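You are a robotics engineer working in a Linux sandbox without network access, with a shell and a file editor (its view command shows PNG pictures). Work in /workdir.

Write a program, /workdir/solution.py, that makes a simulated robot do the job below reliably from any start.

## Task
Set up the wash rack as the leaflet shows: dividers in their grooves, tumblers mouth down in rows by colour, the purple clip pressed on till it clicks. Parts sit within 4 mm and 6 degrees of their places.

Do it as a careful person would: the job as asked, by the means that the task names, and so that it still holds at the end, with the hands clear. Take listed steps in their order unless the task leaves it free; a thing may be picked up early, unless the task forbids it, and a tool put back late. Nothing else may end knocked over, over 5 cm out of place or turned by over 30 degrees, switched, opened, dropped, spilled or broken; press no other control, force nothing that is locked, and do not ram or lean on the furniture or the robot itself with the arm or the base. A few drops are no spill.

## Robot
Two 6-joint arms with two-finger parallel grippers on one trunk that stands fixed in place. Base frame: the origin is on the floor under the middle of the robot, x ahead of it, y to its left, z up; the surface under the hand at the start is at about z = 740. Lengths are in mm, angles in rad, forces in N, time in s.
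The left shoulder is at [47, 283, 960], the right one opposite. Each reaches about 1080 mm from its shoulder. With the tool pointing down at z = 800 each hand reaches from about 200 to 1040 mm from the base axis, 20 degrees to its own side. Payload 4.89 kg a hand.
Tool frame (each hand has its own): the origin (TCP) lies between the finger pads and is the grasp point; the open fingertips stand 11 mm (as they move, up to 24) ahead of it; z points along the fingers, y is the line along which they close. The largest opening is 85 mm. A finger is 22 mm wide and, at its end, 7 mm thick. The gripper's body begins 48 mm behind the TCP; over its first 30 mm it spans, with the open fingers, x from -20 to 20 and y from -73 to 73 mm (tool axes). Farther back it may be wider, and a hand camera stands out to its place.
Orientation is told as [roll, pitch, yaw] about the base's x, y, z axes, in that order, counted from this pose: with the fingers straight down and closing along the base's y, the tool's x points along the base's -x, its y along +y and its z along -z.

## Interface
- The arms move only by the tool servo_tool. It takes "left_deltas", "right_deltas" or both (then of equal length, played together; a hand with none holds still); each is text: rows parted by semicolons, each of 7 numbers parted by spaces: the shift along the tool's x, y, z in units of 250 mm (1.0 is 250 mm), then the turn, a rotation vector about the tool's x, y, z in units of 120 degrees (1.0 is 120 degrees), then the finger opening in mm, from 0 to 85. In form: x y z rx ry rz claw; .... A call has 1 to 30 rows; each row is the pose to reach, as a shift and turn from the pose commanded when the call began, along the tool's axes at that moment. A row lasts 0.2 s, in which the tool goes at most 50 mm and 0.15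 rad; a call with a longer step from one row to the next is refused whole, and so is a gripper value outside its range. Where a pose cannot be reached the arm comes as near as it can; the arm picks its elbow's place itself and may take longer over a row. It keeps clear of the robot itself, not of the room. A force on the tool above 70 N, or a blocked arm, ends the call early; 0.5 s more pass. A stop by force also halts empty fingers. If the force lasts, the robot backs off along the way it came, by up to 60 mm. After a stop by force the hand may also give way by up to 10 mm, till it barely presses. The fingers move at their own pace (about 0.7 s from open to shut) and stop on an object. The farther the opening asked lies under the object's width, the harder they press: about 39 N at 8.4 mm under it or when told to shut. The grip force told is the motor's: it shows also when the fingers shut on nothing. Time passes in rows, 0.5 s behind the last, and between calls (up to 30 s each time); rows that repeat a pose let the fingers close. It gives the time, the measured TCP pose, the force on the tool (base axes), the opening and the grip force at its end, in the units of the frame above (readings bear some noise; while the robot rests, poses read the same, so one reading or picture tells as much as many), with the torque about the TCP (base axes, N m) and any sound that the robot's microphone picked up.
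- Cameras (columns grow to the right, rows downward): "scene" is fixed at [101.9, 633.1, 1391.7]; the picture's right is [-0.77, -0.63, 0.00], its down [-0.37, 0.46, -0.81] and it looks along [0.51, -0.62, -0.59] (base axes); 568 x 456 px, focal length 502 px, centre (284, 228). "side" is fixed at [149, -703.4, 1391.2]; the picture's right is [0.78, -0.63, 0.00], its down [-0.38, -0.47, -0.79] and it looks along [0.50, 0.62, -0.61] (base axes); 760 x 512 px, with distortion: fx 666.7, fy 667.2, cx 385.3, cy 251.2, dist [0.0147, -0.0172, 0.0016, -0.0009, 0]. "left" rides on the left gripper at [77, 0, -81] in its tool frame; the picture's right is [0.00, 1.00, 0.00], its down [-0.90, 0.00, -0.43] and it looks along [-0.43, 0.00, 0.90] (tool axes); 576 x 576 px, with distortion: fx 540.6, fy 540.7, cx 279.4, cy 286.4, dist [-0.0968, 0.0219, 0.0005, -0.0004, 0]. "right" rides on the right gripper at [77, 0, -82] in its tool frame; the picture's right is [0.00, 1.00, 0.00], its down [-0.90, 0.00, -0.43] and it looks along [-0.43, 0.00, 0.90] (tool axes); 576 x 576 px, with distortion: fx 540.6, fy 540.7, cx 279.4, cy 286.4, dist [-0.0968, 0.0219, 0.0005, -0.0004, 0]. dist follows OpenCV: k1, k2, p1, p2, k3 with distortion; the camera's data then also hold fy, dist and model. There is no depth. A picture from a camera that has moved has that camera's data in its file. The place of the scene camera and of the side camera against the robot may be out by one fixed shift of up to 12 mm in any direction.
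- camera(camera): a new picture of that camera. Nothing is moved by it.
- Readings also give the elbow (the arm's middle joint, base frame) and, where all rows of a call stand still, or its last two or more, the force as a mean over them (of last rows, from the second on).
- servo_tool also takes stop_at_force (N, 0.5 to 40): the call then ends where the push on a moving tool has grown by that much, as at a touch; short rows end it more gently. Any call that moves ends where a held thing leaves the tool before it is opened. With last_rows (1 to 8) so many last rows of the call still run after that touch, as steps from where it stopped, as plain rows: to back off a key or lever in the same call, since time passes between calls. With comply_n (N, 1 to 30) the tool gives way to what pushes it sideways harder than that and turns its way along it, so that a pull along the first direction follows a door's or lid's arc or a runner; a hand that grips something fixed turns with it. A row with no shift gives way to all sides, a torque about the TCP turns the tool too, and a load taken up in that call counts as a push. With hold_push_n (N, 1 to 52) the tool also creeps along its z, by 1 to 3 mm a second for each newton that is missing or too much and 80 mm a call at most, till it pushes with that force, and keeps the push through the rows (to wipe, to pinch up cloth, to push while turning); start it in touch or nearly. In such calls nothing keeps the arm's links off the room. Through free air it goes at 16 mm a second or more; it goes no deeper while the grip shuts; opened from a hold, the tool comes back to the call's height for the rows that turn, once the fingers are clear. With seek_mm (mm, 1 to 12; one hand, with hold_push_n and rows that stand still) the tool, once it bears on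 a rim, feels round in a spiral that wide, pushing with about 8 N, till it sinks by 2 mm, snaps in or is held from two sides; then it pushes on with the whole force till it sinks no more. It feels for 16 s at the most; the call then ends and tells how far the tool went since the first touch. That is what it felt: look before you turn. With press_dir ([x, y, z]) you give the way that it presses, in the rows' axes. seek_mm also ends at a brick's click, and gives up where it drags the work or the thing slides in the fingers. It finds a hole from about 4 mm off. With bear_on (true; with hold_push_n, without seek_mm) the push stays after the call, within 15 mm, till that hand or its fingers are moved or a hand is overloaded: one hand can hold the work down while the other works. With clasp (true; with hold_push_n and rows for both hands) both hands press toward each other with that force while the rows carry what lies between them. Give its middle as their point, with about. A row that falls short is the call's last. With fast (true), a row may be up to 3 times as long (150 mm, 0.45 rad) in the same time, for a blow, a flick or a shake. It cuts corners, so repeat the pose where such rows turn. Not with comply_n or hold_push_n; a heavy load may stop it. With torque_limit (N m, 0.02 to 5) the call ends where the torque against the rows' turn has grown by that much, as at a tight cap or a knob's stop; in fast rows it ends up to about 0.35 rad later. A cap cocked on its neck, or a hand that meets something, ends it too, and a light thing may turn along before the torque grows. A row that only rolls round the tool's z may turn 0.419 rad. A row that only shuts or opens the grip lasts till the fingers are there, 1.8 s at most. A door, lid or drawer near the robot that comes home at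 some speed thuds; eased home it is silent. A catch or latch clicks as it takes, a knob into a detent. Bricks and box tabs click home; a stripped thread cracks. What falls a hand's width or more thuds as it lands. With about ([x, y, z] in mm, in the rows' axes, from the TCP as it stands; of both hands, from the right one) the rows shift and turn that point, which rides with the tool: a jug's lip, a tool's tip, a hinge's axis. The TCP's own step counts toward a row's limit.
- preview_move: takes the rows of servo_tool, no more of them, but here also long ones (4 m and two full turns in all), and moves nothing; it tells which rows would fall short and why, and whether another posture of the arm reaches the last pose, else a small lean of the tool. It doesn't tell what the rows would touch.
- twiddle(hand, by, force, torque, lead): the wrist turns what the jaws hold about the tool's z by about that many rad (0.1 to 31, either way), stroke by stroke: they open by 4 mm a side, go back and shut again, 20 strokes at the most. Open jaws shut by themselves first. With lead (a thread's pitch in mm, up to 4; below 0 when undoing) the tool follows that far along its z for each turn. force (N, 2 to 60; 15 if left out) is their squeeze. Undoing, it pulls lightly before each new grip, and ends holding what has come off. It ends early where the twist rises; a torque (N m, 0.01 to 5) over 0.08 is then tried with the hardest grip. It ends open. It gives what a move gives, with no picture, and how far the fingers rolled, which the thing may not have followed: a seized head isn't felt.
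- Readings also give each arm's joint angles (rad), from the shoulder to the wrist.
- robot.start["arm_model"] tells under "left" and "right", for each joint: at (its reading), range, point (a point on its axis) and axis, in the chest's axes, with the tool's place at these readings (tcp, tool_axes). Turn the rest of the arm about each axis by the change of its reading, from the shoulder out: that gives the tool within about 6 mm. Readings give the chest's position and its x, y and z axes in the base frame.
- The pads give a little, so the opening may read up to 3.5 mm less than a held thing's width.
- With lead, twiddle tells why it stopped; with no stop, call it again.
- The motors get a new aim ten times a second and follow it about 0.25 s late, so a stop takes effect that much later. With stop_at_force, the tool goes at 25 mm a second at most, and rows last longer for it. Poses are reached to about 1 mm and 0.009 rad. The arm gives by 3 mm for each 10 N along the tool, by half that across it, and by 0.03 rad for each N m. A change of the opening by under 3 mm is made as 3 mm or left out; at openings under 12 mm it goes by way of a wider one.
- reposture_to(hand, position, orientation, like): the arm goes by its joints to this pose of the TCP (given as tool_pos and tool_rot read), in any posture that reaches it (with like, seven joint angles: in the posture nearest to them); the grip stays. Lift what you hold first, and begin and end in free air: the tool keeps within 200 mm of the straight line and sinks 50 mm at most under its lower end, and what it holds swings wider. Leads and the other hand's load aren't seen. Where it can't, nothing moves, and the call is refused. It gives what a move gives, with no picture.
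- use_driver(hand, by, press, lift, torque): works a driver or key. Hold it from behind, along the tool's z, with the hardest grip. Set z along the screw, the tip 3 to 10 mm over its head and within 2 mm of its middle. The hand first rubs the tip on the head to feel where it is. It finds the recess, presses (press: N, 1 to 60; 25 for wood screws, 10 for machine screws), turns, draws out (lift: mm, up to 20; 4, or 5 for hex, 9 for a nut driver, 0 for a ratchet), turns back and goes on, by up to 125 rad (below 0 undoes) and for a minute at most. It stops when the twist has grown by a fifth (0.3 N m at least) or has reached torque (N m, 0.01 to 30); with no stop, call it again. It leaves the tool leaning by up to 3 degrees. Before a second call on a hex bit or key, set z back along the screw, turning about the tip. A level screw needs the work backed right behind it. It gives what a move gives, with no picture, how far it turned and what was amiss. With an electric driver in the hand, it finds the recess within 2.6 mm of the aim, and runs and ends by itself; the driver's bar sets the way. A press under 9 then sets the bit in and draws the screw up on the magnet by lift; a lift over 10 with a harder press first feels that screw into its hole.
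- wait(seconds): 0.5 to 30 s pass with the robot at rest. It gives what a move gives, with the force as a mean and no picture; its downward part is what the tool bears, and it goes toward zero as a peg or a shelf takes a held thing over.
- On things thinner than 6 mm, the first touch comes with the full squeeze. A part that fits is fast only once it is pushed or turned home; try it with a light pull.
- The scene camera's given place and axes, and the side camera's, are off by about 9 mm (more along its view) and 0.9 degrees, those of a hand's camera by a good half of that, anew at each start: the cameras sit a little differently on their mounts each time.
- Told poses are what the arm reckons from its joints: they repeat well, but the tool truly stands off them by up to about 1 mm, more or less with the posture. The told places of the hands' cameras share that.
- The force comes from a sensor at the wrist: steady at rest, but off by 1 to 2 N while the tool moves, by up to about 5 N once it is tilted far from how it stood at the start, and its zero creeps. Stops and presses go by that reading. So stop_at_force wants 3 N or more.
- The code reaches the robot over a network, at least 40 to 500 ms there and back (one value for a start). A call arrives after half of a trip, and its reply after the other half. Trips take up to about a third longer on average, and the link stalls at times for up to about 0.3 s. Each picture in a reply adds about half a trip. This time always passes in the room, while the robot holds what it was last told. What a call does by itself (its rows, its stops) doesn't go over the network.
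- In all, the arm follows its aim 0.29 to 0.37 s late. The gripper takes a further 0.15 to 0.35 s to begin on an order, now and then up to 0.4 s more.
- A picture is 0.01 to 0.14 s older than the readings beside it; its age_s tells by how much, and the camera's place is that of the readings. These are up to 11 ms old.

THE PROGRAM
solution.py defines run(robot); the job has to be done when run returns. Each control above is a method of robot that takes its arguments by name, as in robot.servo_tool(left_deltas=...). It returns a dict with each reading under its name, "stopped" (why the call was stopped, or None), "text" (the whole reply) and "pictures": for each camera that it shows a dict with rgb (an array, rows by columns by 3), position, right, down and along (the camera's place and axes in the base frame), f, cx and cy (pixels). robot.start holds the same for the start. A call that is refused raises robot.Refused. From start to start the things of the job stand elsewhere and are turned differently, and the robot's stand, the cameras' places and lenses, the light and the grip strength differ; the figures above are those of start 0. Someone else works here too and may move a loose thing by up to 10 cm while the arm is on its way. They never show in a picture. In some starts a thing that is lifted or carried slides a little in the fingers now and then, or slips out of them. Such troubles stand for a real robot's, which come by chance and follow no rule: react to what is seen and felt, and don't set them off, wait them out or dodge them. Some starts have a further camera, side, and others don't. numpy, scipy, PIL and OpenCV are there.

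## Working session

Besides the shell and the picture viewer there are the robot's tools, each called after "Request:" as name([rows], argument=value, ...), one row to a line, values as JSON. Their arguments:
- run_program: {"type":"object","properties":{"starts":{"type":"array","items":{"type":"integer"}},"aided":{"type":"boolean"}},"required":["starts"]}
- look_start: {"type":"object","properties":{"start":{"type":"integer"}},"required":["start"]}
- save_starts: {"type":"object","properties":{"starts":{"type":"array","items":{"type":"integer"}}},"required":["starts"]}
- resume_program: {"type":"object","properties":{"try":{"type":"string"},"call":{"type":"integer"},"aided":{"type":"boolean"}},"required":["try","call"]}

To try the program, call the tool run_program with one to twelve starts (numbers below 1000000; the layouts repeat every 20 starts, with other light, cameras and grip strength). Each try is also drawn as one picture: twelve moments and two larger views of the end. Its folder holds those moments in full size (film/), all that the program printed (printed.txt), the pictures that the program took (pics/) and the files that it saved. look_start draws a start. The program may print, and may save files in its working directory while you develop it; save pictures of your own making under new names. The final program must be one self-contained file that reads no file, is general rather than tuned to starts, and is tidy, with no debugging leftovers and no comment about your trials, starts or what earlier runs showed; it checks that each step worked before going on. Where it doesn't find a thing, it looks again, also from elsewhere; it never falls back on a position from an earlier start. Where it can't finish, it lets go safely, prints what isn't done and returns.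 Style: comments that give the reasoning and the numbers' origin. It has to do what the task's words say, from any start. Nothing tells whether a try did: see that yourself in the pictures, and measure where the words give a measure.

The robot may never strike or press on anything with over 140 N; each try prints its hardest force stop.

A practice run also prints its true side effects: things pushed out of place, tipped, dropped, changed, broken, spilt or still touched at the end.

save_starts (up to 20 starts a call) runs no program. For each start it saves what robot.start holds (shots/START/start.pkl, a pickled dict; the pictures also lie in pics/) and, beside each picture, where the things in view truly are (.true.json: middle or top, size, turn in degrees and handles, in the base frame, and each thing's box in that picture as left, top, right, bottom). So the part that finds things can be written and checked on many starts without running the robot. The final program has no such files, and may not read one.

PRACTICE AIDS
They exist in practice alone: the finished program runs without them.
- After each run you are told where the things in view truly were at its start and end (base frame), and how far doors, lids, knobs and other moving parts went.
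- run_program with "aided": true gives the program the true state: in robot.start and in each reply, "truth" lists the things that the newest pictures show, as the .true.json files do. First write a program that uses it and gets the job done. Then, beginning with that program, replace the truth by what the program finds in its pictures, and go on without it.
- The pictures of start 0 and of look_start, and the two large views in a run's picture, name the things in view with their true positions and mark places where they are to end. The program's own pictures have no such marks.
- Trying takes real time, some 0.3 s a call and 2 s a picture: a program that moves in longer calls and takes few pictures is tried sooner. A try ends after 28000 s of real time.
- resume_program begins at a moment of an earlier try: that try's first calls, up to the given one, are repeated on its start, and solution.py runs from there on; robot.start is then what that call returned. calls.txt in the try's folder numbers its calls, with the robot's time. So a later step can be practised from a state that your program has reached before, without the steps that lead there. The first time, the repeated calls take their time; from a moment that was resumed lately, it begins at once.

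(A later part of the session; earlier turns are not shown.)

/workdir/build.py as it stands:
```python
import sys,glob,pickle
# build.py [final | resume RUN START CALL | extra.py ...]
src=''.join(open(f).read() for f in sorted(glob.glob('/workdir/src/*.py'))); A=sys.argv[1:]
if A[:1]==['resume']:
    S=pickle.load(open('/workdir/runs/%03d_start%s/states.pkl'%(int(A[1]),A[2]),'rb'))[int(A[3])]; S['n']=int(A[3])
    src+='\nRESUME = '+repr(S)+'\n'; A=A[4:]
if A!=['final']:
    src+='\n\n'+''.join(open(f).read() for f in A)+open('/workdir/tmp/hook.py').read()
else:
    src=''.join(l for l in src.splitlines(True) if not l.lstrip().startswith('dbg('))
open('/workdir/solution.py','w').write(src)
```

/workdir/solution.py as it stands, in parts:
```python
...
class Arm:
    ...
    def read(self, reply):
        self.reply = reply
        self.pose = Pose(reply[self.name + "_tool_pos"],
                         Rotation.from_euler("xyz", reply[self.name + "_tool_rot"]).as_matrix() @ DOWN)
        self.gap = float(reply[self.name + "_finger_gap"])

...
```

```bash
cd /workdir && python - <<'E'
import glob,re,numpy as np
rows=[]
for f in glob.glob('runs/02[6-9]_*/trace.txt')+glob.glob('runs/031_*/trace.txt'):
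    for l in open(f):
        m=re.match(r'\s*# placed (\w+) \[(.*?)\]',l)
        if m:
            v=np.array(m[2].split(),float); rows.append((np.hypot(*v[:2]),m[1],f.split('/')[1],v))
for c in ('blue','yellow','purple','red','green','orange'):
    d=np.array([r[0] for r in rows if r[1]==c]); print(c,len(d),np.percentile(d,[50,90,99,100]).round(2))
for r in sorted(rows,key=lambda r:-r[0])[:20]: print(r)
E
grep "#" runs/031_start67/trace.txt | grep "plan red\|plan green\|in hand\|seat\|placed\|rack\|cal" | cut -c1-130 | head -70
```

```text
blue 120 [0.67 1.2  1.46 1.54]
yellow 120 [0.82 1.24 1.81 2.54]
purple 120 [0.47 1.17 1.53 2.04]
red 180 [0.82 1.64 2.55 2.74]
green 180 [0.87 1.6  2.19 2.28]
orange 180 [0.9  1.57 2.14 2.62]
(np.float64(2.7440116617827996), 'red', '031_start67', array([-2.2 ,  1.64,  0.02]))
(np.float64(2.6218504915421854), 'orange', '027_start71', array([ 2.54, -0.65,  0.  ]))
(np.float64(2.5953805116013333), 'orange', '028_start96', array([-2.28,  1.24,  0.05]))
(np.float64(2.5620499604808646), 'red', '026_start79', array([-2.04, -1.55,  0.04]))
(np.float64(2.5512349950563156), 'red', '029_start107', array([-1.92,  1.68,  0.  ]))
(np.float64(2.5397047072445256), 'yellow', '026_start81', array([ 0.5 ,  2.49, -1.01]))
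(np.float64(2.4802016047087787), 'red', '031_start59', array([-2.33,  0.85,  0.05]))
(np.float64(2.4074052421642684), 'red', '026_start81', array([-1.34,  2.  ,  0.02]))
(np.float64(2.2769277546729496), 'green', '028_start93', array([ 1.62, -1.6 ,  0.04]))
(np.float64(2.2687661845152753), 'green', '031_start67', array([-1.88,  1.27,  0.04]))
(np.float64(2.172210855326895), 'red', '029_start108', array([-0.23, -2.16,  0.09]))
(np.float64(2.1647401691658055), 'green', '031_start67', array([-1.95,  0.94,  0.06]))
(np.float64(2.1358838919754044), 'green', '027_start91', array([1.48, 1.54, 0.07]))
(np.float64(2.132627487396709), 'red', '031_start59', array([-1.41,  1.6 ,  0.01]))
(np.float64(2.102379604162864), 'green', '028_start94', array([ 1.34, -1.62,  0.06]))
(np.float64(2.0365166338628318), 'purple', '031_start62', array([ 1.93, -0.65,  0.48]))
(np.float64(2.02192977128287), 'orange', '027_start82', array([ 1.69, -1.11,  0.06]))
(np.float64(1.9872594194015032), 'green', '027_start92', array([-0.96, -1.74,  0.08]))
(np.float64(1.981565038044424), 'red', '026_start74', array([-0.85, -1.79,  0.08]))
(np.float64(1.9666468925559566), 'red', '028_start93', array([ 1.51, -1.26,  0.07]))
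   # rack [810.89  76.95 738.99] 0.895
   # cal left [-5.63 -1.92 -3.45 -4.1   3.32 -6.42] [811.3   79.03 740.5 ]
   # cal right [-3.26  2.39 -3.75 -4.32 -2.76  5.67] [812.16  81.1  739.85]
   # rack 0 [1.95 0.5  0.  ] -98.84 0.96
   # rack 130 [ 1.93 -0.37  0.  ] -98.83 0.9
   # seat (0, 0, 0) [ 0.1   0.12 -0.72]
   # rack 130 [0.08 0.31 0.  ] -98.85 0.94
   # placed blue [-0.79 -0.69 -0.52] 0.89
   # rack 0 [0.05 0.43 0.  ] -98.86 0.96
   # seat (0, 0, 0) [-0.32 -0.49 -1.15]
   # rack 130 [-0.16 -0.6   0.  ] -98.84 0.95
   # placed blue [-1.39 -0.39 -0.57] 0.88
   # rack 0 [0.23 0.51 0.  ] -98.8 0.98
   # seat (0, 0, 0) [-0.22  0.09 -0.23]
   # rack 130 [-0.03 -0.37  0.  ] -98.85 0.93
   # placed yellow [-0.36 -0.16  0.16] 0.99
   # rack 0 [-0.05  0.28  0.  ] -98.84 0.79
   # seat (0, 0, 0) [ 0.23  0.02 -0.36]
   # rack 130 [-0.13 -0.19  0.  ] -98.85 0.74
   # placed yellow [-0.06 -0.59 -0.32] 0.96
   # in hand [ 0.81  0.02 -1.05] [ 0.06  0.14 -0.07] 0.95
   # rack 0 [0.58 0.39 0.  ] -98.81 0.57
   # rack 130 [0.16 0.13 0.  ] -98.86 0.76
   # in hand [-0.04  0.02  0.03] [ 0.01 -0.04 -0.04] 0.96
   # seat (0, 0, 0) [-0.18 -0.36 -2.03]
   # rack 130 [-0.48 -0.18  0.  ] -98.88 0.72
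   # placed purple [-0.12  0.03  1.68] 0.99
   # rack 130 [-0.17 -0.14  0.  ] -98.87 0.74
   # placed purple [-0.12 -0.28  1.08] 0.99
   # plan red 1.85 right [ 0.17  0.   -0.98] [ 0.17 -0.03 -0.98] [-1.76  0.   82.72] 72
   # in hand [ 0.48  0.1  -1.37] [0.06 0.29 0.  ] 0.92
   # rack 0 [-1.1   0.03  0.  ] -98.92 0.73
   # seat (0, 0, 0) [-0.24 -0.36  1.41]
   # rack 130 [-0.38  0.22  0.  ] -98.99 0.96
   # placed red [-1.   -0.03  0.05] 0.89
   # plan red 2.17 right [ 0.33  0.09 -0.94] [ 0.32  0.12 -0.94] [-3.35 -0.9  83.62] 72
   # plan red 2.13 right [ 0.34 -0.02 -0.94] [ 0.32  0.12 -0.94] [ 0.    3.47 83.62] 72
   # in hand [ 0.35  0.6  -0.94] [-0.24  0.34  0.09] 0.9
   # rack 0 [ 0.07 -0.36  0.  ] -98.89 0.91
   # seat (0, 0, 0) [0.08 0.7  2.03]
   # rack 130 [0.36 0.59 0.  ] -99.0 0.96
   # placed red [-0.31  1.64  0.04] 0.84
   # plan red 3.37 right [ 0.12  0.45 -0.88] [ 0.38  0.28 -0.88] [-1.23 -4.6  83.82] 72
   # in hand [ 0.18  0.42 -1.43] [-0.22  0.23  0.03] 0.88
   # rack 0 [-1.03 -0.78  0.  ] -98.96 0.72
   # seat (0, 0, 0) [-0.25  0.22  2.43]
   # rack 130 [0.65 0.59 0.  ] -98.95 0.94
   # placed red [-2.2   1.64  0.02] 0.97
   # plan green 1.7 right [ 0.  0. -1.] [ 0.  0. -1.] [ 0.    0.   81.13] 72
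   # in hand [ 0.32  0.52 -1.31] [-0.3  -0.2   0.01] 0.82
   # rack 0 [ 0.06 -0.01  0.  ] -98.94 0.91
   # seat (0, 0, 0) [0.05 0.16 1.31]
   # rack 130 [-0.06  0.19  0.  ] -98.93 0.95
   # placed green [-1.04  0.26  0.07] 0.89
   # plan green 1.54 right [ 0.17  0.04 -0.98] [ 0.14  0.1  -0.98] [-1.7  -0.46 82.72] 72
   # in hand [ 0.44  0.71 -1.84] [-0.48  0.09  0.1 ] 0.87
   # rack 0 [-0.12 -0.08  0.  ] -99.07 0.72
   # seat (0, 0, 0) [-0.85  0.46  1.72]
   # rack 130 [-0.    0.12  0.  ] -98.91 0.87
   # placed green [-1.95  0.94  0.06] 0.89
   # plan green 2.26 right [ 0.33  0.09 -0.94] [ 0.28  0.2  -0.94] [-3.35 -0.9  83.62] 72
   # in hand [ 0.45  0.37 -1.14] [-0.06  1.12  0.01] 0.88
   # rack 0 [-0.5  -0.28  0.  ] -99.0 0.65
   # seat (0, 0, 0) [-0.24  0.18  2.12]
   # rack 130 [ 0.46 -0.07  0.  ] -98.9 0.87
   # placed green [-1.88  1.27  0.04] 0.92
   # in hand [ 0.06  0.16 -1.41] [-0.09  0.1   0.01] 0.85
   # rack 0 [0.93 0.19 0.  ] -98.9 0.65
   # seat (0, 0, 0) [ 0.2  -0.07  1.37]
   # rack 130 [-0.97 -0.46  0.  ] -98.94 0.84
```

```bash
cd /workdir && grep -n "dbg" src/d_job.py | grep -i "hand\|meet"; for s in 124 58 67; do echo == $s; grep "#" runs/031_start$s/trace.txt | grep -A9 "divider slipped" | cut -c1-150; done; ls tmp/inj* tmp/m*.py
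```

```text
538:                dbg('hand over', giver.name, first[0], first[1].pose.p, first[1].opening, second[0], second[1].pose.p)
== 124
   # TROUBLE the blue divider slipped out of the hand
   # hunt blue [781.5  350.6  738.76] [array([772., 349., 769.])]
   # locate (array([781.88, 350.53, 771.8 ]), array([-0.  , -0.01,  1.  ]), array([ 0.99,  0.11, -0.  ])) 0.8856548856548857
   # stock [] 9
   # plan blue 0.46 left [-0. -0. -1.] [ 0.  0. -1.] [ 0.    0.   46.16] 28
   # aim [ 0.41  0.07 -0.3 ] 0.87
   # rack 0 [-0.43 -0.55  0.  ] -130.52 0.85
   # seat (0, 0, 0) [-0.3  -0.06 -0.36]
   # rack 130 [0.48 0.44 0.  ] -130.55 0.92
   # placed blue [-0.42  0.37 -1.46] 0.91
== 58
   # TROUBLE the blue divider slipped out of the hand
   # hunt blue [660.9   44.4  738.64] [array([613.,  78., 769.])]
   # locate (array([628.57,  76.53, 779.62]), array([-0.32, -0.95, -0.04]), array([ 0.94, -0.14, -0.32])) 0.8680351906158358
   # stock [] 9
   # hand over left 9.200676987732205 [88.  10.3 26. ] 70.0 1.8053144308381868 [ 0.    0.   46.16]
   # aim [ 0.29 -0.4  -0.6 ] 0.91
   # aim [-0.01  1.06  1.05] 0.45
   # rack 0 [0. 0. 0.] -0.62 0.0
   # rack 130 [ 0.42 -4.52  0.  ] 0.73 0.95
   # seat (0, 0, 0) [ 1.51 -0.19  4.16]
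== 67
   # TROUBLE the blue divider slipped out of the hand
   # hunt blue [878.5 344.1 740.5] [array([868., 348., 770.])]
   # locate (array([880.15, 344.77, 771.74]), array([ 0., -0.,  1.]), array([-0.98,  0.18,  0.  ])) 0.8857677902621723
   # stock [] 9
   # plan blue 0.7 left [-0. -0. -1.] [ 0.  0. -1.] [ 0.    0.   46.16] 28
   # aim [ 0.75 -0.75  0.4 ] 0.93
   # rack 0 [0.05 0.43 0.  ] -98.86 0.96
   # seat (0, 0, 0) [-0.32 -0.49 -1.15]
   # rack 130 [-0.16 -0.6   0.  ] -98.84 0.95
   # placed blue [-1.39 -0.39 -0.57] 0.88
tmp/inj.py
tmp/inj2.py
tmp/inj3.py
tmp/m.py
tmp/mm.py
tmp/mont.py
```

```bash
cd /workdir && python build.py final && python -c "
import ast
s=open('solution.py').read(); ast.parse(s); L=s.splitlines(); print(len(L), max(map(len,L)))"; grep -c dbg solution.py; diff tmp/solution_final_030.py solution.py; python -m pyflakes solution.py 2>&1 | head; cp solution.py tmp/solution_final_032.py; rm -rf tmp/src_bak_032; cp -r src tmp/src_bak_032
```

```text
1841 120
0
914a915
> LOW_HEIGHT = 30.0  # 8 mm over the empty stand
1082,1089c1083,1095
<     def lifted(self, *poses):
<         """The poses raised where need be, so that hand and load clear all on the table in any of their attitudes."""
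<         points = hand_points(0, 0)[0]
<         if self.part:
<             points = np.vstack([points, self.held(self.part.points)])
<         hanging = max(max(-(points @ pose.R[2]).min(), pose.p[2] - (self.posture(pose)[3][:, 2] - JOINT_RADII).min())
<                       for pose in [poses[0], *self.line(poses[0], poses[-1], 100)])
<         return [pose.shifted(max(0, self.table + CLEAR_HEIGHT + hanging - pose.p[2]) * EZ) for pose in poses]
---
>     def bulk(self, pose):
>         """Points of the wrist's joints, the shut hand and its load at a tool pose, and the room each is to have."""
>         width, load = (self.grasp.width, self.held(self.part.points)) if self.part else (0, np.zeros((0, 3)))
>         points, pads = hand_points(width, width)
>         return np.vstack([self.posture(pose)[3], pose(points), pose(load)]), np.r_[JOINT_RADII, pads, 0 * load[:, 0]]
> 
>     def lifted(self, *poses, height=CLEAR_HEIGHT):
>         """The poses raised where need be, so that hand and load keep a height over the table in all their attitudes."""
>         def hanging(pose):
>             points, pads = self.bulk(pose)
>             return pose.p[2] - (points[:, 2] - pads).min()
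>         level = self.table + height + max(map(hanging, [poses[0], *self.line(poses[0], poses[-1], 100)]))
>         return [pose.shifted(max(0, level - pose.p[2]) * EZ) for pose in poses]
1524c1530
<         """Makes sure of a part's pose from just above it, grips it and lifts it clear."""
---
>         """Makes sure of a part's pose from just above it and grips it."""
1563c1569,1592
<         arm.move(*arm.lifted(arm.pose), step=12)
---
> 
>     def bring(self, arm, goal):
>         """Brings the held part to a tool pose or to just above it; it is lifted clear of its neighbours slowly."""
>         if not (isinstance(arm.part, Clip) and self.keep_low(arm, goal)):
>             arm.move(*arm.lifted(arm.pose), step=12)
>             arm.travel(goal)
> 
>     def keep_low(self, arm, goal):
>         """Takes the clip towards a tool pose just over the table, as far as there is room; tells whether it got there.
> 
>         Falling from the height at which the hands travel, it can bounce 100 mm and more, and so off the table.
>         """
>         # Loose things get 100 mm more room than the rack, as someone may have moved them since they were seen.
>         rooms = [(block, 15) for block in rack_blocks(self.rack)] + [(part.block(), 115) for part in self.loose]
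> 
>         def free(pose):
>             points, pads = arm.bulk(pose)
>             return arm.reaches(pose) and all((block.distance(points) - pads).min() > room for block, room in rooms)
>         start, end = arm.lifted(arm.pose, Pose([*goal.p[:2], arm.table], goal.R), height=LOW_HEIGHT)
>         path = [start, *arm.line(start, end, 12)]
>         low = list(itertools.takewhile(free, path))
>         if low:
>             arm.move(start, low[-1], step=12)
>         return len(low) == len(path)
1568c1597
<         arm.travel(target.shifted(arm.part.hover * EZ))
---
>         self.bring(arm, target.shifted(arm.part.hover * EZ))
1578c1607
<         arm.travel(*arm.lifted(at(0)))
---
>         self.bring(arm, *arm.lifted(at(0)))
1702c1731
<                 giver.travel(meeting * giver.held.inv())
---
>                 self.bring(giver, meeting * giver.held.inv())
python3.13: No module named pyflakes
```

Request:
run_program(starts=[129,130,131,132,133,134,135,136,137,138,139,140], aided=false)

```text
start 129: the program ran to its end; ended at 784 s after 394 calls; force stops 0; side effects: none; picture: runs/032_start129/film.png
truly, at the start (base frame, mm): 
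truly, at the end (base frame, mm): wash rack middle [736.0, -79.0, 774.0], turned -85.0 degrees; divider middle [733.0, -44.0, 771.0], turned 5.0 degrees; divider middle [702.0, -82.0, 771.0], turned -85.0 degrees; divider middle [739.0, -114.0, 771.0], turned 5.0 degrees; divider middle [771.0, -76.0, 771.0], turned -85.0 degrees; tumbler middle [806.0, -73.0, 789.0], turned -95.0 degrees; tumbler middle [811.0, -143.0, 789.0], turned -5.0 degrees; tumbler middle [800.0, -4.0, 789.0], turned -72.0 degrees; tumbler middle [742.0, -148.0, 789.0], turned 28.0 degrees; tumbler middle [731.0, -10.0, 789.0], turned -103.0 degrees; tumbler middle [736.0, -79.0, 789.0], turned -56.0 degrees; tumbler middle [661.0, -15.0, 789.0], turned -67.0 degrees; tumbler middle [673.0, -155.0, 789.0], turned -133.0 degrees; tumbler middle [666.0, -85.0, 789.0], turned -82.0 degrees; rack clip middle [631.0, -88.0, 802.0], turned 95.0 degrees
Trouble: the orange tumbler is not where it was
The rack is set up.

start 130: the program ran to its end; ended at 658 s after 347 calls; force stops 0; side effects: none; picture: runs/032_start130/film.png
truly, at the start (base frame, mm): 
truly, at the end (base frame, mm): wash rack middle [792.0, 26.0, 774.0], turned 69.0 degrees; divider middle [779.0, -7.0, 771.0], turned -21.0 degrees; divider middle [824.0, 13.0, 771.0], turned 69.0 degrees; divider middle [804.0, 59.0, 771.0], turned -21.0 degrees; divider middle [759.0, 39.0, 771.0], turned 69.0 degrees; tumbler middle [752.0, 117.0, 789.0], turned -25.0 degrees; tumbler middle [700.0, -15.0, 789.0], turned -116.0 degrees; tumbler middle [727.0, 52.0, 789.0], turned 14.0 degrees; tumbler middle [818.0, 92.0, 789.0], turned -19.0 degrees; tumbler middle [793.0, 26.0, 789.0], turned -83.0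 degrees; tumbler middle [767.0, -39.0, 789.0], turned -130.0 degrees; tumbler middle [857.0, 0.0, 789.0], turned -165.0 degrees; tumbler middle [883.0, 66.0, 789.0], turned -67.0 degrees; tumbler middle [832.0, -65.0, 789.0], turned -97.0 degrees; rack clip middle [890.0, -13.0, 802.0], turned -111.0 degrees
The rack is set up.

start 131: the program ran to its end; ended at 751 s after 345 calls; force stops 0; side effects: none; picture: runs/032_start131/film.png
truly, at the start (base frame, mm): 
truly, at the end (base frame, mm): wash rack middle [729.0, 68.0, 774.0], turned 102.0 degrees; divider middle [736.0, 33.0, 771.0], turned 12.0 degrees; divider middle [695.0, 60.0, 771.0], turned -78.0 degrees; divider middle [722.0, 102.0, 771.0], turned 12.0 degrees; divider middle [763.0, 74.0, 771.0], turned -78.0 degrees; tumbler middle [646.0, 122.0, 789.0], turned -31.0 degrees; tumbler middle [661.0, 53.0, 789.0], turned -83.0 degrees; tumbler middle [675.0, -15.0, 789.0], turned -58.0 degrees; tumbler middle [729.0, 68.0, 789.0], turned -43.0 degrees; tumbler middle [743.0, -1.0, 789.0], turned -103.0 degrees; tumbler middle [715.0, 136.0, 789.0], turned 6.0 degrees; tumbler middle [813.0, 14.0, 789.0], turned -60.0 degrees; tumbler middle [783.0, 151.0, 789.0], turned -62.0 degrees; tumbler middle [798.0, 81.0, 789.0], turned -74.0 degrees; rack clip middle [833.0, 89.0, 802.0], turned -78.0 degrees
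The rack is set up.

start 132: the program ran to its end; ended at 681 s after 352 calls; force stops 0; side effects: none; picture: runs/032_start132/film.png
truly, at the start (base frame, mm): 
truly, at the end (base frame, mm): wash rack middle [681.0, -29.0, 774.0], turned -113.0 degrees; divider middle [694.0, 3.0, 771.0], turned -22.0 degrees; divider middle [649.0, -16.0, 771.0], turned -112.0 degrees; divider middle [668.0, -62.0, 771.0], turned -23.0 degrees; divider middle [714.0, -42.0, 771.0], turned -113.0 degrees; tumbler middle [718.0, -121.0, 789.0], turned 1.0 degrees; tumbler middle [772.0, 8.0, 789.0], turned -99.0 degrees; tumbler middle [746.0, -56.0, 789.0], turned -19.0 degrees; tumbler middle [654.0, -93.0, 789.0], turned -4.0 degrees; tumbler middle [682.0, -29.0, 789.0], turned -84.0 degrees; tumbler middle [709.0, 36.0, 789.0], turned -115.0 degrees; tumbler middle [589.0, -67.0, 789.0], turned -33.0 degrees; tumbler middle [644.0, 61.0, 789.0], turned -142.0 degrees; tumbler middle [617.0, -2.0, 789.0], turned -104.0 degrees; rack clip middle [583.0, 11.0, 802.0], turned 68.0 degrees
The rack is set up.

start 133: the program ran to its end; ended at 853 s after 470 calls; force stops 0; side effects: none; picture: runs/032_start133/film.png
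truly, at the start (base frame, mm): 
truly, at the end (base frame, mm): wash rack middle [703.0, -79.0, 774.0], turned 149.0 degrees; divider middle [733.0, -97.0, 771.0], turned 59.0 degrees; divider middle [685.0, -109.0, 771.0], turned -31.0 degrees; divider middle [673.0, -61.0, 771.0], turned 59.0 degrees; divider middle [721.0, -49.0, 771.0], turned -31.0 degrees; tumbler middle [728.0, -175.0, 789.0], turned -102.0 degrees; tumbler middle [608.0, -103.0, 789.0], turned -130.0 degrees; tumbler middle [668.0, -140.0, 789.0], turned -107.0 degrees; tumbler middle [643.0, -44.0, 789.0], turned -139.0 degrees; tumbler middle [764.0, -115.0, 789.0], turned -31.0 degrees; tumbler middle [704.0, -80.0, 789.0], turned -141.0 degrees; tumbler middle [740.0, -20.0, 789.0], turned -41.0 degrees; tumbler middle [680.0, 17.0, 789.0], turned -70.0 degrees; tumbler middle [799.0, -56.0, 789.0], turned -1.0 degrees; rack clip middle [758.0, 11.0, 802.0], turned 149.0 degrees
Trouble: the blue divider does not go in
Trouble: the green tumbler slipped out of the hand
The rack is set up.

start 134: the program ran to its end; ended at 609 s after 334 calls; force stops 0; side effects: none; picture: runs/032_start134/film.png
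truly, at the start (base frame, mm): 
truly, at the end (base frame, mm): wash rack middle [674.0, 97.0, 774.0], turned -161.0 degrees; divider middle [707.0, 108.0, 771.0], turned -72.0 degrees; divider middle [663.0, 130.0, 771.0], turned 18.0 degrees; divider middle [641.0, 86.0, 771.0], turned -71.0 degrees; divider middle [685.0, 64.0, 771.0], turned 19.0 degrees; tumbler middle [696.0, 30.0, 789.0], turned -83.0 degrees; tumbler middle [629.0, 8.0, 789.0], turned -109.0 degrees; tumbler middle [763.0, 53.0, 789.0], turned -75.0 degrees; tumbler middle [607.0, 75.0, 789.0], turned -74.0 degrees; tumbler middle [741.0, 120.0, 789.0], turned -106.0 degrees; tumbler middle [673.0, 98.0, 789.0], turned -31.0 degrees; tumbler middle [717.0, 186.0, 789.0], turned 22.0 degrees; tumbler middle [651.0, 164.0, 789.0], turned -11.0 degrees; tumbler middle [585.0, 141.0, 789.0], turned -55.0 degrees; rack clip middle [640.0, 198.0, 802.0], turned -162.0 degrees
The rack is set up.

start 135: the program ran to its end; ended at 701 s after 374 calls; force stops 0; side effects: none; picture: runs/032_start135/film.png
truly, at the start (base frame, mm): 
truly, at the end (base frame, mm): wash rack middle [647.0, -86.0, 774.0], turned -104.0 degrees; divider middle [656.0, -52.0, 771.0], turned -14.0 degrees; divider middle [613.0, -78.0, 771.0], turned -104.0 degrees; divider middle [639.0, -120.0, 771.0], turned -14.0 degrees; divider middle [681.0, -93.0, 771.0], turned -103.0 degrees; tumbler middle [733.0, -34.0, 789.0], turned -79.0 degrees; tumbler middle [700.0, -171.0, 789.0], turned -40.0 degrees; tumbler middle [716.0, -103.0, 789.0], turned -82.0 degrees; tumbler middle [647.0, -86.0, 789.0], turned -55.0 degrees; tumbler middle [664.0, -19.0, 789.0], turned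 -123.0 degrees; tumbler middle [631.0, -155.0, 789.0], turned 29.0 degrees; tumbler middle [580.0, -69.0, 789.0], turned -74.0 degrees; tumbler middle [563.0, -138.0, 789.0], turned -136.0 degrees; tumbler middle [596.0, -2.0, 789.0], turned -71.0 degrees; rack clip middle [544.0, -61.0, 802.0], turned 77.0 degrees
Trouble: the purple clip is not where it was
The rack is set up.

start 136: the program ran to its end; ended at 727 s after 373 calls; force stops 0; side effects: none; picture: runs/032_start136/film.png
truly, at the start (base frame, mm): 
truly, at the end (base frame, mm): wash rack middle [692.0, 152.0, 774.0], turned 5.0 degrees; divider middle [657.0, 149.0, 771.0], turned -86.0 degrees; divider middle [689.0, 187.0, 771.0], turned 5.0 degrees; divider middle [726.0, 156.0, 771.0], turned -85.0 degrees; divider middle [695.0, 117.0, 771.0], turned 4.0 degrees; tumbler middle [756.0, 228.0, 789.0], turned -63.0 degrees; tumbler middle [617.0, 217.0, 789.0], turned -120.0 degrees; tumbler middle [687.0, 223.0, 789.0], turned -62.0 degrees; tumbler middle [692.0, 154.0, 789.0], turned -71.0 degrees; tumbler middle [623.0, 147.0, 789.0], turned -104.0 degrees; tumbler middle [762.0, 158.0, 789.0], turned -64.0 degrees; tumbler middle [767.0, 88.0, 789.0], turned -29.0 degrees; tumbler middle [698.0, 83.0, 789.0], turned -36.0 degrees; tumbler middle [628.0, 78.0, 789.0], turned -6.0 degrees; rack clip middle [700.0, 47.0, 802.0], turned 5.0 degrees
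Trouble: the red tumbler was not between the fingers
The rack is set up.

start 137: the program ran to its end; ended at 655 s after 353 calls; force stops 0; side effects: none; picture: runs/032_start137/film.png
truly, at the start (base frame, mm): 
truly, at the end (base frame, mm): wash rack middle [718.0, -48.0, 774.0], turned 155.0 degrees; divider middle [750.0, -63.0, 771.0], turned -114.0 degrees; divider middle [733.0, -16.0, 771.0], turned -24.0 degrees; divider middle [686.0, -34.0, 771.0], turned -115.0 degrees; divider middle [703.0, -80.0, 771.0], turned -25.0 degrees; tumbler middle [690.0, -112.0, 789.0], turned -94.0 degrees; tumbler middle [625.0, -84.0, 789.0], turned -111.0 degrees; tumbler middle [753.0, -142.0, 789.0], turned -87.0 degrees; tumbler middle [718.0, -50.0, 789.0], turned -80.0 degrees; tumbler middle [782.0, -77.0, 789.0], turned -24.0 degrees; tumbler middle [655.0, -20.0, 789.0], turned -86.0 degrees; tumbler middle [811.0, -14.0, 789.0], turned -20.0 degrees; tumbler middle [686.0, 45.0, 789.0], turned -112.0 degrees; tumbler middle [749.0, 16.0, 789.0], turned -6.0 degrees; rack clip middle [763.0, 48.0, 802.0], turned 155.0 degrees
The rack is set up.

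start 138: the program ran to its end; ended at 792 s after 393 calls; force stops 0; side effects: none; picture: runs/032_start138/film.png
truly, at the start (base frame, mm): 
truly, at the end (base frame, mm): wash rack middle [661.0, 9.0, 774.0], turned 89.0 degrees; divider middle [661.0, -27.0, 771.0], turned -1.0 degrees; divider middle [626.0, 9.0, 771.0], turned -91.0 degrees; divider middle [662.0, 43.0, 771.0], turned -1.0 degrees; divider middle [696.0, 7.0, 771.0], turned -91.0 degrees; tumbler middle [591.0, 9.0, 789.0], turned -81.0 degrees; tumbler middle [590.0, -61.0, 789.0], turned -69.0 degrees; tumbler middle [592.0, 80.0, 789.0], turned 11.0 degrees; tumbler middle [662.0, 9.0, 789.0], turned -78.0 degrees; tumbler middle [662.0, 79.0, 789.0], turned -39.0 degrees; tumbler middle [660.0, -61.0, 789.0], turned -77.0 degrees; tumbler middle [732.0, 8.0, 789.0], turned -75.0 degrees; tumbler middle [730.0, -62.0, 789.0], turned -74.0 degrees; tumbler middle [733.0, 78.0, 789.0], turned -51.0 degrees; rack clip middle [767.0, 7.0, 802.0], turned 89.0 degrees
Trouble: the red tumbler is not where it was
The rack is set up.

start 139: the program ran to its end; ended at 704 s after 383 calls; force stops 0; side effects: none; picture: runs/032_start139/film.png
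truly, at the start (base frame, mm): 
truly, at the end (base frame, mm): wash rack middle [707.0, -118.0, 774.0], turned -72.0 degrees; divider middle [696.0, -85.0, 771.0], turned 18.0 degrees; divider middle [674.0, -130.0, 771.0], turned -72.0 degrees; divider middle [718.0, -152.0, 771.0], turned 18.0 degrees; divider middle [740.0, -108.0, 771.0], turned -72.0 degrees; tumbler middle [774.0, -97.0, 789.0], turned -25.0 degrees; tumbler middle [796.0, -164.0, 789.0], turned -119.0 degrees; tumbler middle [752.0, -29.0, 789.0], turned -57.0 degrees; tumbler middle [728.0, -185.0, 789.0], turned -144.0 degrees; tumbler middle [685.0, -51.0, 789.0], turned -71.0 degrees; tumbler middle [706.0, -117.0, 789.0], turned -36.0 degrees; tumbler middle [661.0, -207.0, 789.0], turned -74.0 degrees; tumbler middle [640.0, -140.0, 789.0], turned -54.0 degrees; tumbler middle [619.0, -72.0, 789.0], turned -26.0 degrees; rack clip middle [606.0, -151.0, 802.0], turned 108.0 degrees
Trouble: the green tumbler slipped out of the hand
The rack is set up.

start 140: the program ran to its end; ended at 735 s after 401 calls; force stops 0; side effects: none; picture: runs/032_start140/film.png
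truly, at the start (base frame, mm): 
truly, at the end (base frame, mm): wash rack middle [630.0, 19.0, 774.0], turned 39.0 degrees; divider middle [602.0, -2.0, 771.0], turned -51.0 degrees; divider middle [652.0, -8.0, 771.0], turned 39.0 degrees; divider middle [657.0, 41.0, 771.0], turned -51.0 degrees; divider middle [608.0, 47.0, 771.0], turned 39.0 degrees; tumbler middle [586.0, 74.0, 789.0], turned -77.0 degrees; tumbler middle [641.0, 117.0, 789.0], turned -62.0 degrees; tumbler middle [532.0, 30.0, 789.0], turned -13.0 degrees; tumbler middle [630.0, 18.0, 789.0], turned -111.0 degrees; tumbler middle [575.0, -25.0, 789.0], turned -76.0 degrees; tumbler middle [685.0, 63.0, 789.0], turned -35.0 degrees; tumbler middle [618.0, -80.0, 789.0], turned -123.0 degrees; tumbler middle [728.0, 9.0, 789.0], turned -78.0 degrees; tumbler middle [673.0, -37.0, 789.0], turned -97.0 degrees; rack clip middle [696.0, -64.0, 802.0], turned -141.0 degrees
Trouble: the orange tumbler slipped out of the hand
Trouble: the orange tumbler slipped out of the hand
The rack is set up.
```

```bash
cd /workdir && cat > tmp/end032.txt <<'E'
129 rack 736 -79 -85; d 733 -44 5; d 702 -82 -85; d 739 -114 5; d 771 -76 -85; t 806 -73; t 811 -143; t 800 -4; t 742 -148; t 731 -10; t 736 -79; t 661 -15; t 673 -155; t 666 -85; c 631 -88 95
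130 rack 792 26 69; d 779 -7 -21; d 824 13 69; d 804 59 -21; d 759 39 69; t 752 117; t 700 -15; t 727 52; t 818 92; t 793 26; t 767 -39; t 857 0; t 883 66; t 832 -65; c 890 -13 -111
131 rack 729 68 102; d 736 33 12; d 695 60 -78; d 722 102 12; d 763 74 -78; t 646 122; t 661 53; t 675 -15; t 729 68; t 743 -1; t 715 136; t 813 14; t 783 151; t 798 81; c 833 89 -78
132 rack 681 -29 -113; d 694 3 -22; d 649 -16 -112; d 668 -62 -23; d 714 -42 -113; t 718 -121; t 772 8; t 746 -56; t 654 -93; t 682 -29; t 709 36; t 589 -67; t 644 61; t 617 -2; c 583 11 68
133 rack 703 -79 149; d 733 -97 59; d 685 -109 -31; d 673 -61 59; d 721 -49 -31; t 728 -175; t 608 -103; t 668 -140; t 643 -44; t 764 -115; t 704 -80; t 740 -20; t 680 17; t 799 -56; c 758 11 149
134 rack 674 97 -161; d 707 108 -72; d 663 130 18; d 641 86 -71; d 685 64 19; t 696 30; t 629 8; t 763 53; t 607 75; t 741 120; t 673 98; t 717 186; t 651 164; t 585 141; c 640 198 -162
135 rack 647 -86 -104; d 656 -52 -14; d 613 -78 -104; d 639 -120 -14; d 681 -93 -103; t 733 -34; t 700 -171; t 716 -103; t 647 -86; t 664 -19; t 631 -155; t 580 -69; t 563 -138; t 596 -2; c 544 -61 77
136 rack 692 152 5; d 657 149 -86; d 689 187 5; d 726 156 -85; d 695 117 4; t 756 228; t 617 217; t 687 223; t 692 154; t 623 147; t 762 158; t 767 88; t 698 83; t 628 78; c 700 47 5
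137 rack 718 -48 155; d 750 -63 -114; d 733 -16 -24; d 686 -34 -115; d 703 -80 -25; t 690 -112; t 625 -84; t 753 -142; t 718 -50; t 782 -77; t 655 -20; t 811 -14; t 686 45; t 749 16; c 763 48 155
138 rack 661 9 89; d 661 -27 -1; d 626 9 -91; d 662 43 -1; d 696 7 -91; t 591 9; t 590 -61; t 592 80; t 662 9; t 662 79; t 660 -61; t 732 8; t 730 -62; t 733 78; c 767 7 89
139 rack 707 -118 -72; d 696 -85 18; d 674 -130 -72; d 718 -152 18; d 740 -108 -72; t 774 -97; t 796 -164; t 752 -29; t 728 -185; t 685 -51; t 706 -117; t 661 -207; t 640 -140; t 619 -72; c 606 -151 108
140 rack 630 19 39; d 602 -2 -51; d 652 -8 39; d 657 41 -51; d 608 47 39; t 586 74; t 641 117; t 532 30; t 630 18; t 575 -25; t 685 63; t 618 -80; t 728 9; t 673 -37; c 696 -64 -141
E
python - <<'E'
import numpy as np
from PIL import Image
import glob
for l in open('/workdir/tmp/end032.txt'):
    it=[x.split() for x in l.split(';')]; s=it[0][0]; x,y,a=map(float,it[0][2:]); c,sn=np.cos(np.radians(a)),np.sin(np.radians(a))
    w={'d':0,'t':0,'c':0}; ang=0; rows=[]
    for k,*v in it[1:]:
        v=list(map(float,v)); dx,dy=v[0]-x,v[1]-y; p=np.array([c*dx+sn*dy,-sn*dx+c*dy])
        G={'d':[(35,0),(-35,0),(0,35),(0,-35)],'t':[(i,j) for i in(-70,0,70) for j in(-70,0,70)],'c':[(0,-106)]}[k]
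        w[k]=max(w[k],min(np.linalg.norm(p-g) for g in G))
        if k=='t': rows.append(int(round(p[1]/70)))
        else: ang=max(ang,abs((v[2]-a+45)%90-45))
    print(s,{k:round(float(v),1) for k,v in w.items()},'deg',ang,rows)
M=Image.new('RGB',(4*400,3*330))
for i,s in enumerate(range(129,141)):
    im=Image.open(f'/workdir/runs/032_start{s}/film.png'); M.paste(im.crop((70,600,570,1000)).resize((400,330)),((i%4)*400,(i//4)*330))
M.save('/workdir/tmp/a.png')
E
```

```text
129 {'d': 0.9, 't': 1.3, 'c': 0.6} deg 0 [1, 1, 1, 0, 0, 0, -1, -1, -1]
130 {'d': 0.8, 't': 1.7, 'c': 1.4} deg 0 [1, 1, 1, 0, 0, 0, -1, -1, -1]
131 {'d': 1.3, 't': 1.6, 'c': 1.1} deg 0 [1, 1, 1, 0, 0, 0, -1, -1, -1]
132 {'d': 1.0, 't': 1.8, 'c': 1.5} deg 1.0 [1, 1, 1, 0, 0, 0, -1, -1, -1]
133 {'d': 0.0, 't': 1.5, 'c': 1.0} deg 0 [1, 1, 1, 0, 0, 0, -1, -1, -1]
134 {'d': 0.4, 't': 1.6, 'c': 0.9} deg 1.0 [1, 1, 1, 0, 0, 0, -1, -1, -1]
135 {'d': 1.5, 't': 2.0, 'c': 0.7} deg 1.0 [1, 1, 1, 0, 0, 0, -1, -1, -1]
136 {'d': 1.3, 't': 2.0, 'c': 1.4} deg 1.0 [1, 1, 1, 0, 0, 0, -1, -1, -1]
137 {'d': 0.8, 't': 2.1, 'c': 0.2} deg 1.0 [1, 1, 1, 0, 0, 0, -1, -1, -1]
138 {'d': 1.4, 't': 1.3, 'c': 0.2} deg 0 [1, 1, 1, 0, 0, 0, -1, -1, -1]
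139 {'d': 1.2, 't': 1.4, 'c': 0.3} deg 0 [1, 1, 1, 0, 0, 0, -1, -1, -1]
140 {'d': 1.3, 't': 1.9, 'c': 0.9} deg 0 [1, 1, 1, 0, 0, 0, -1, -1, -1]
```

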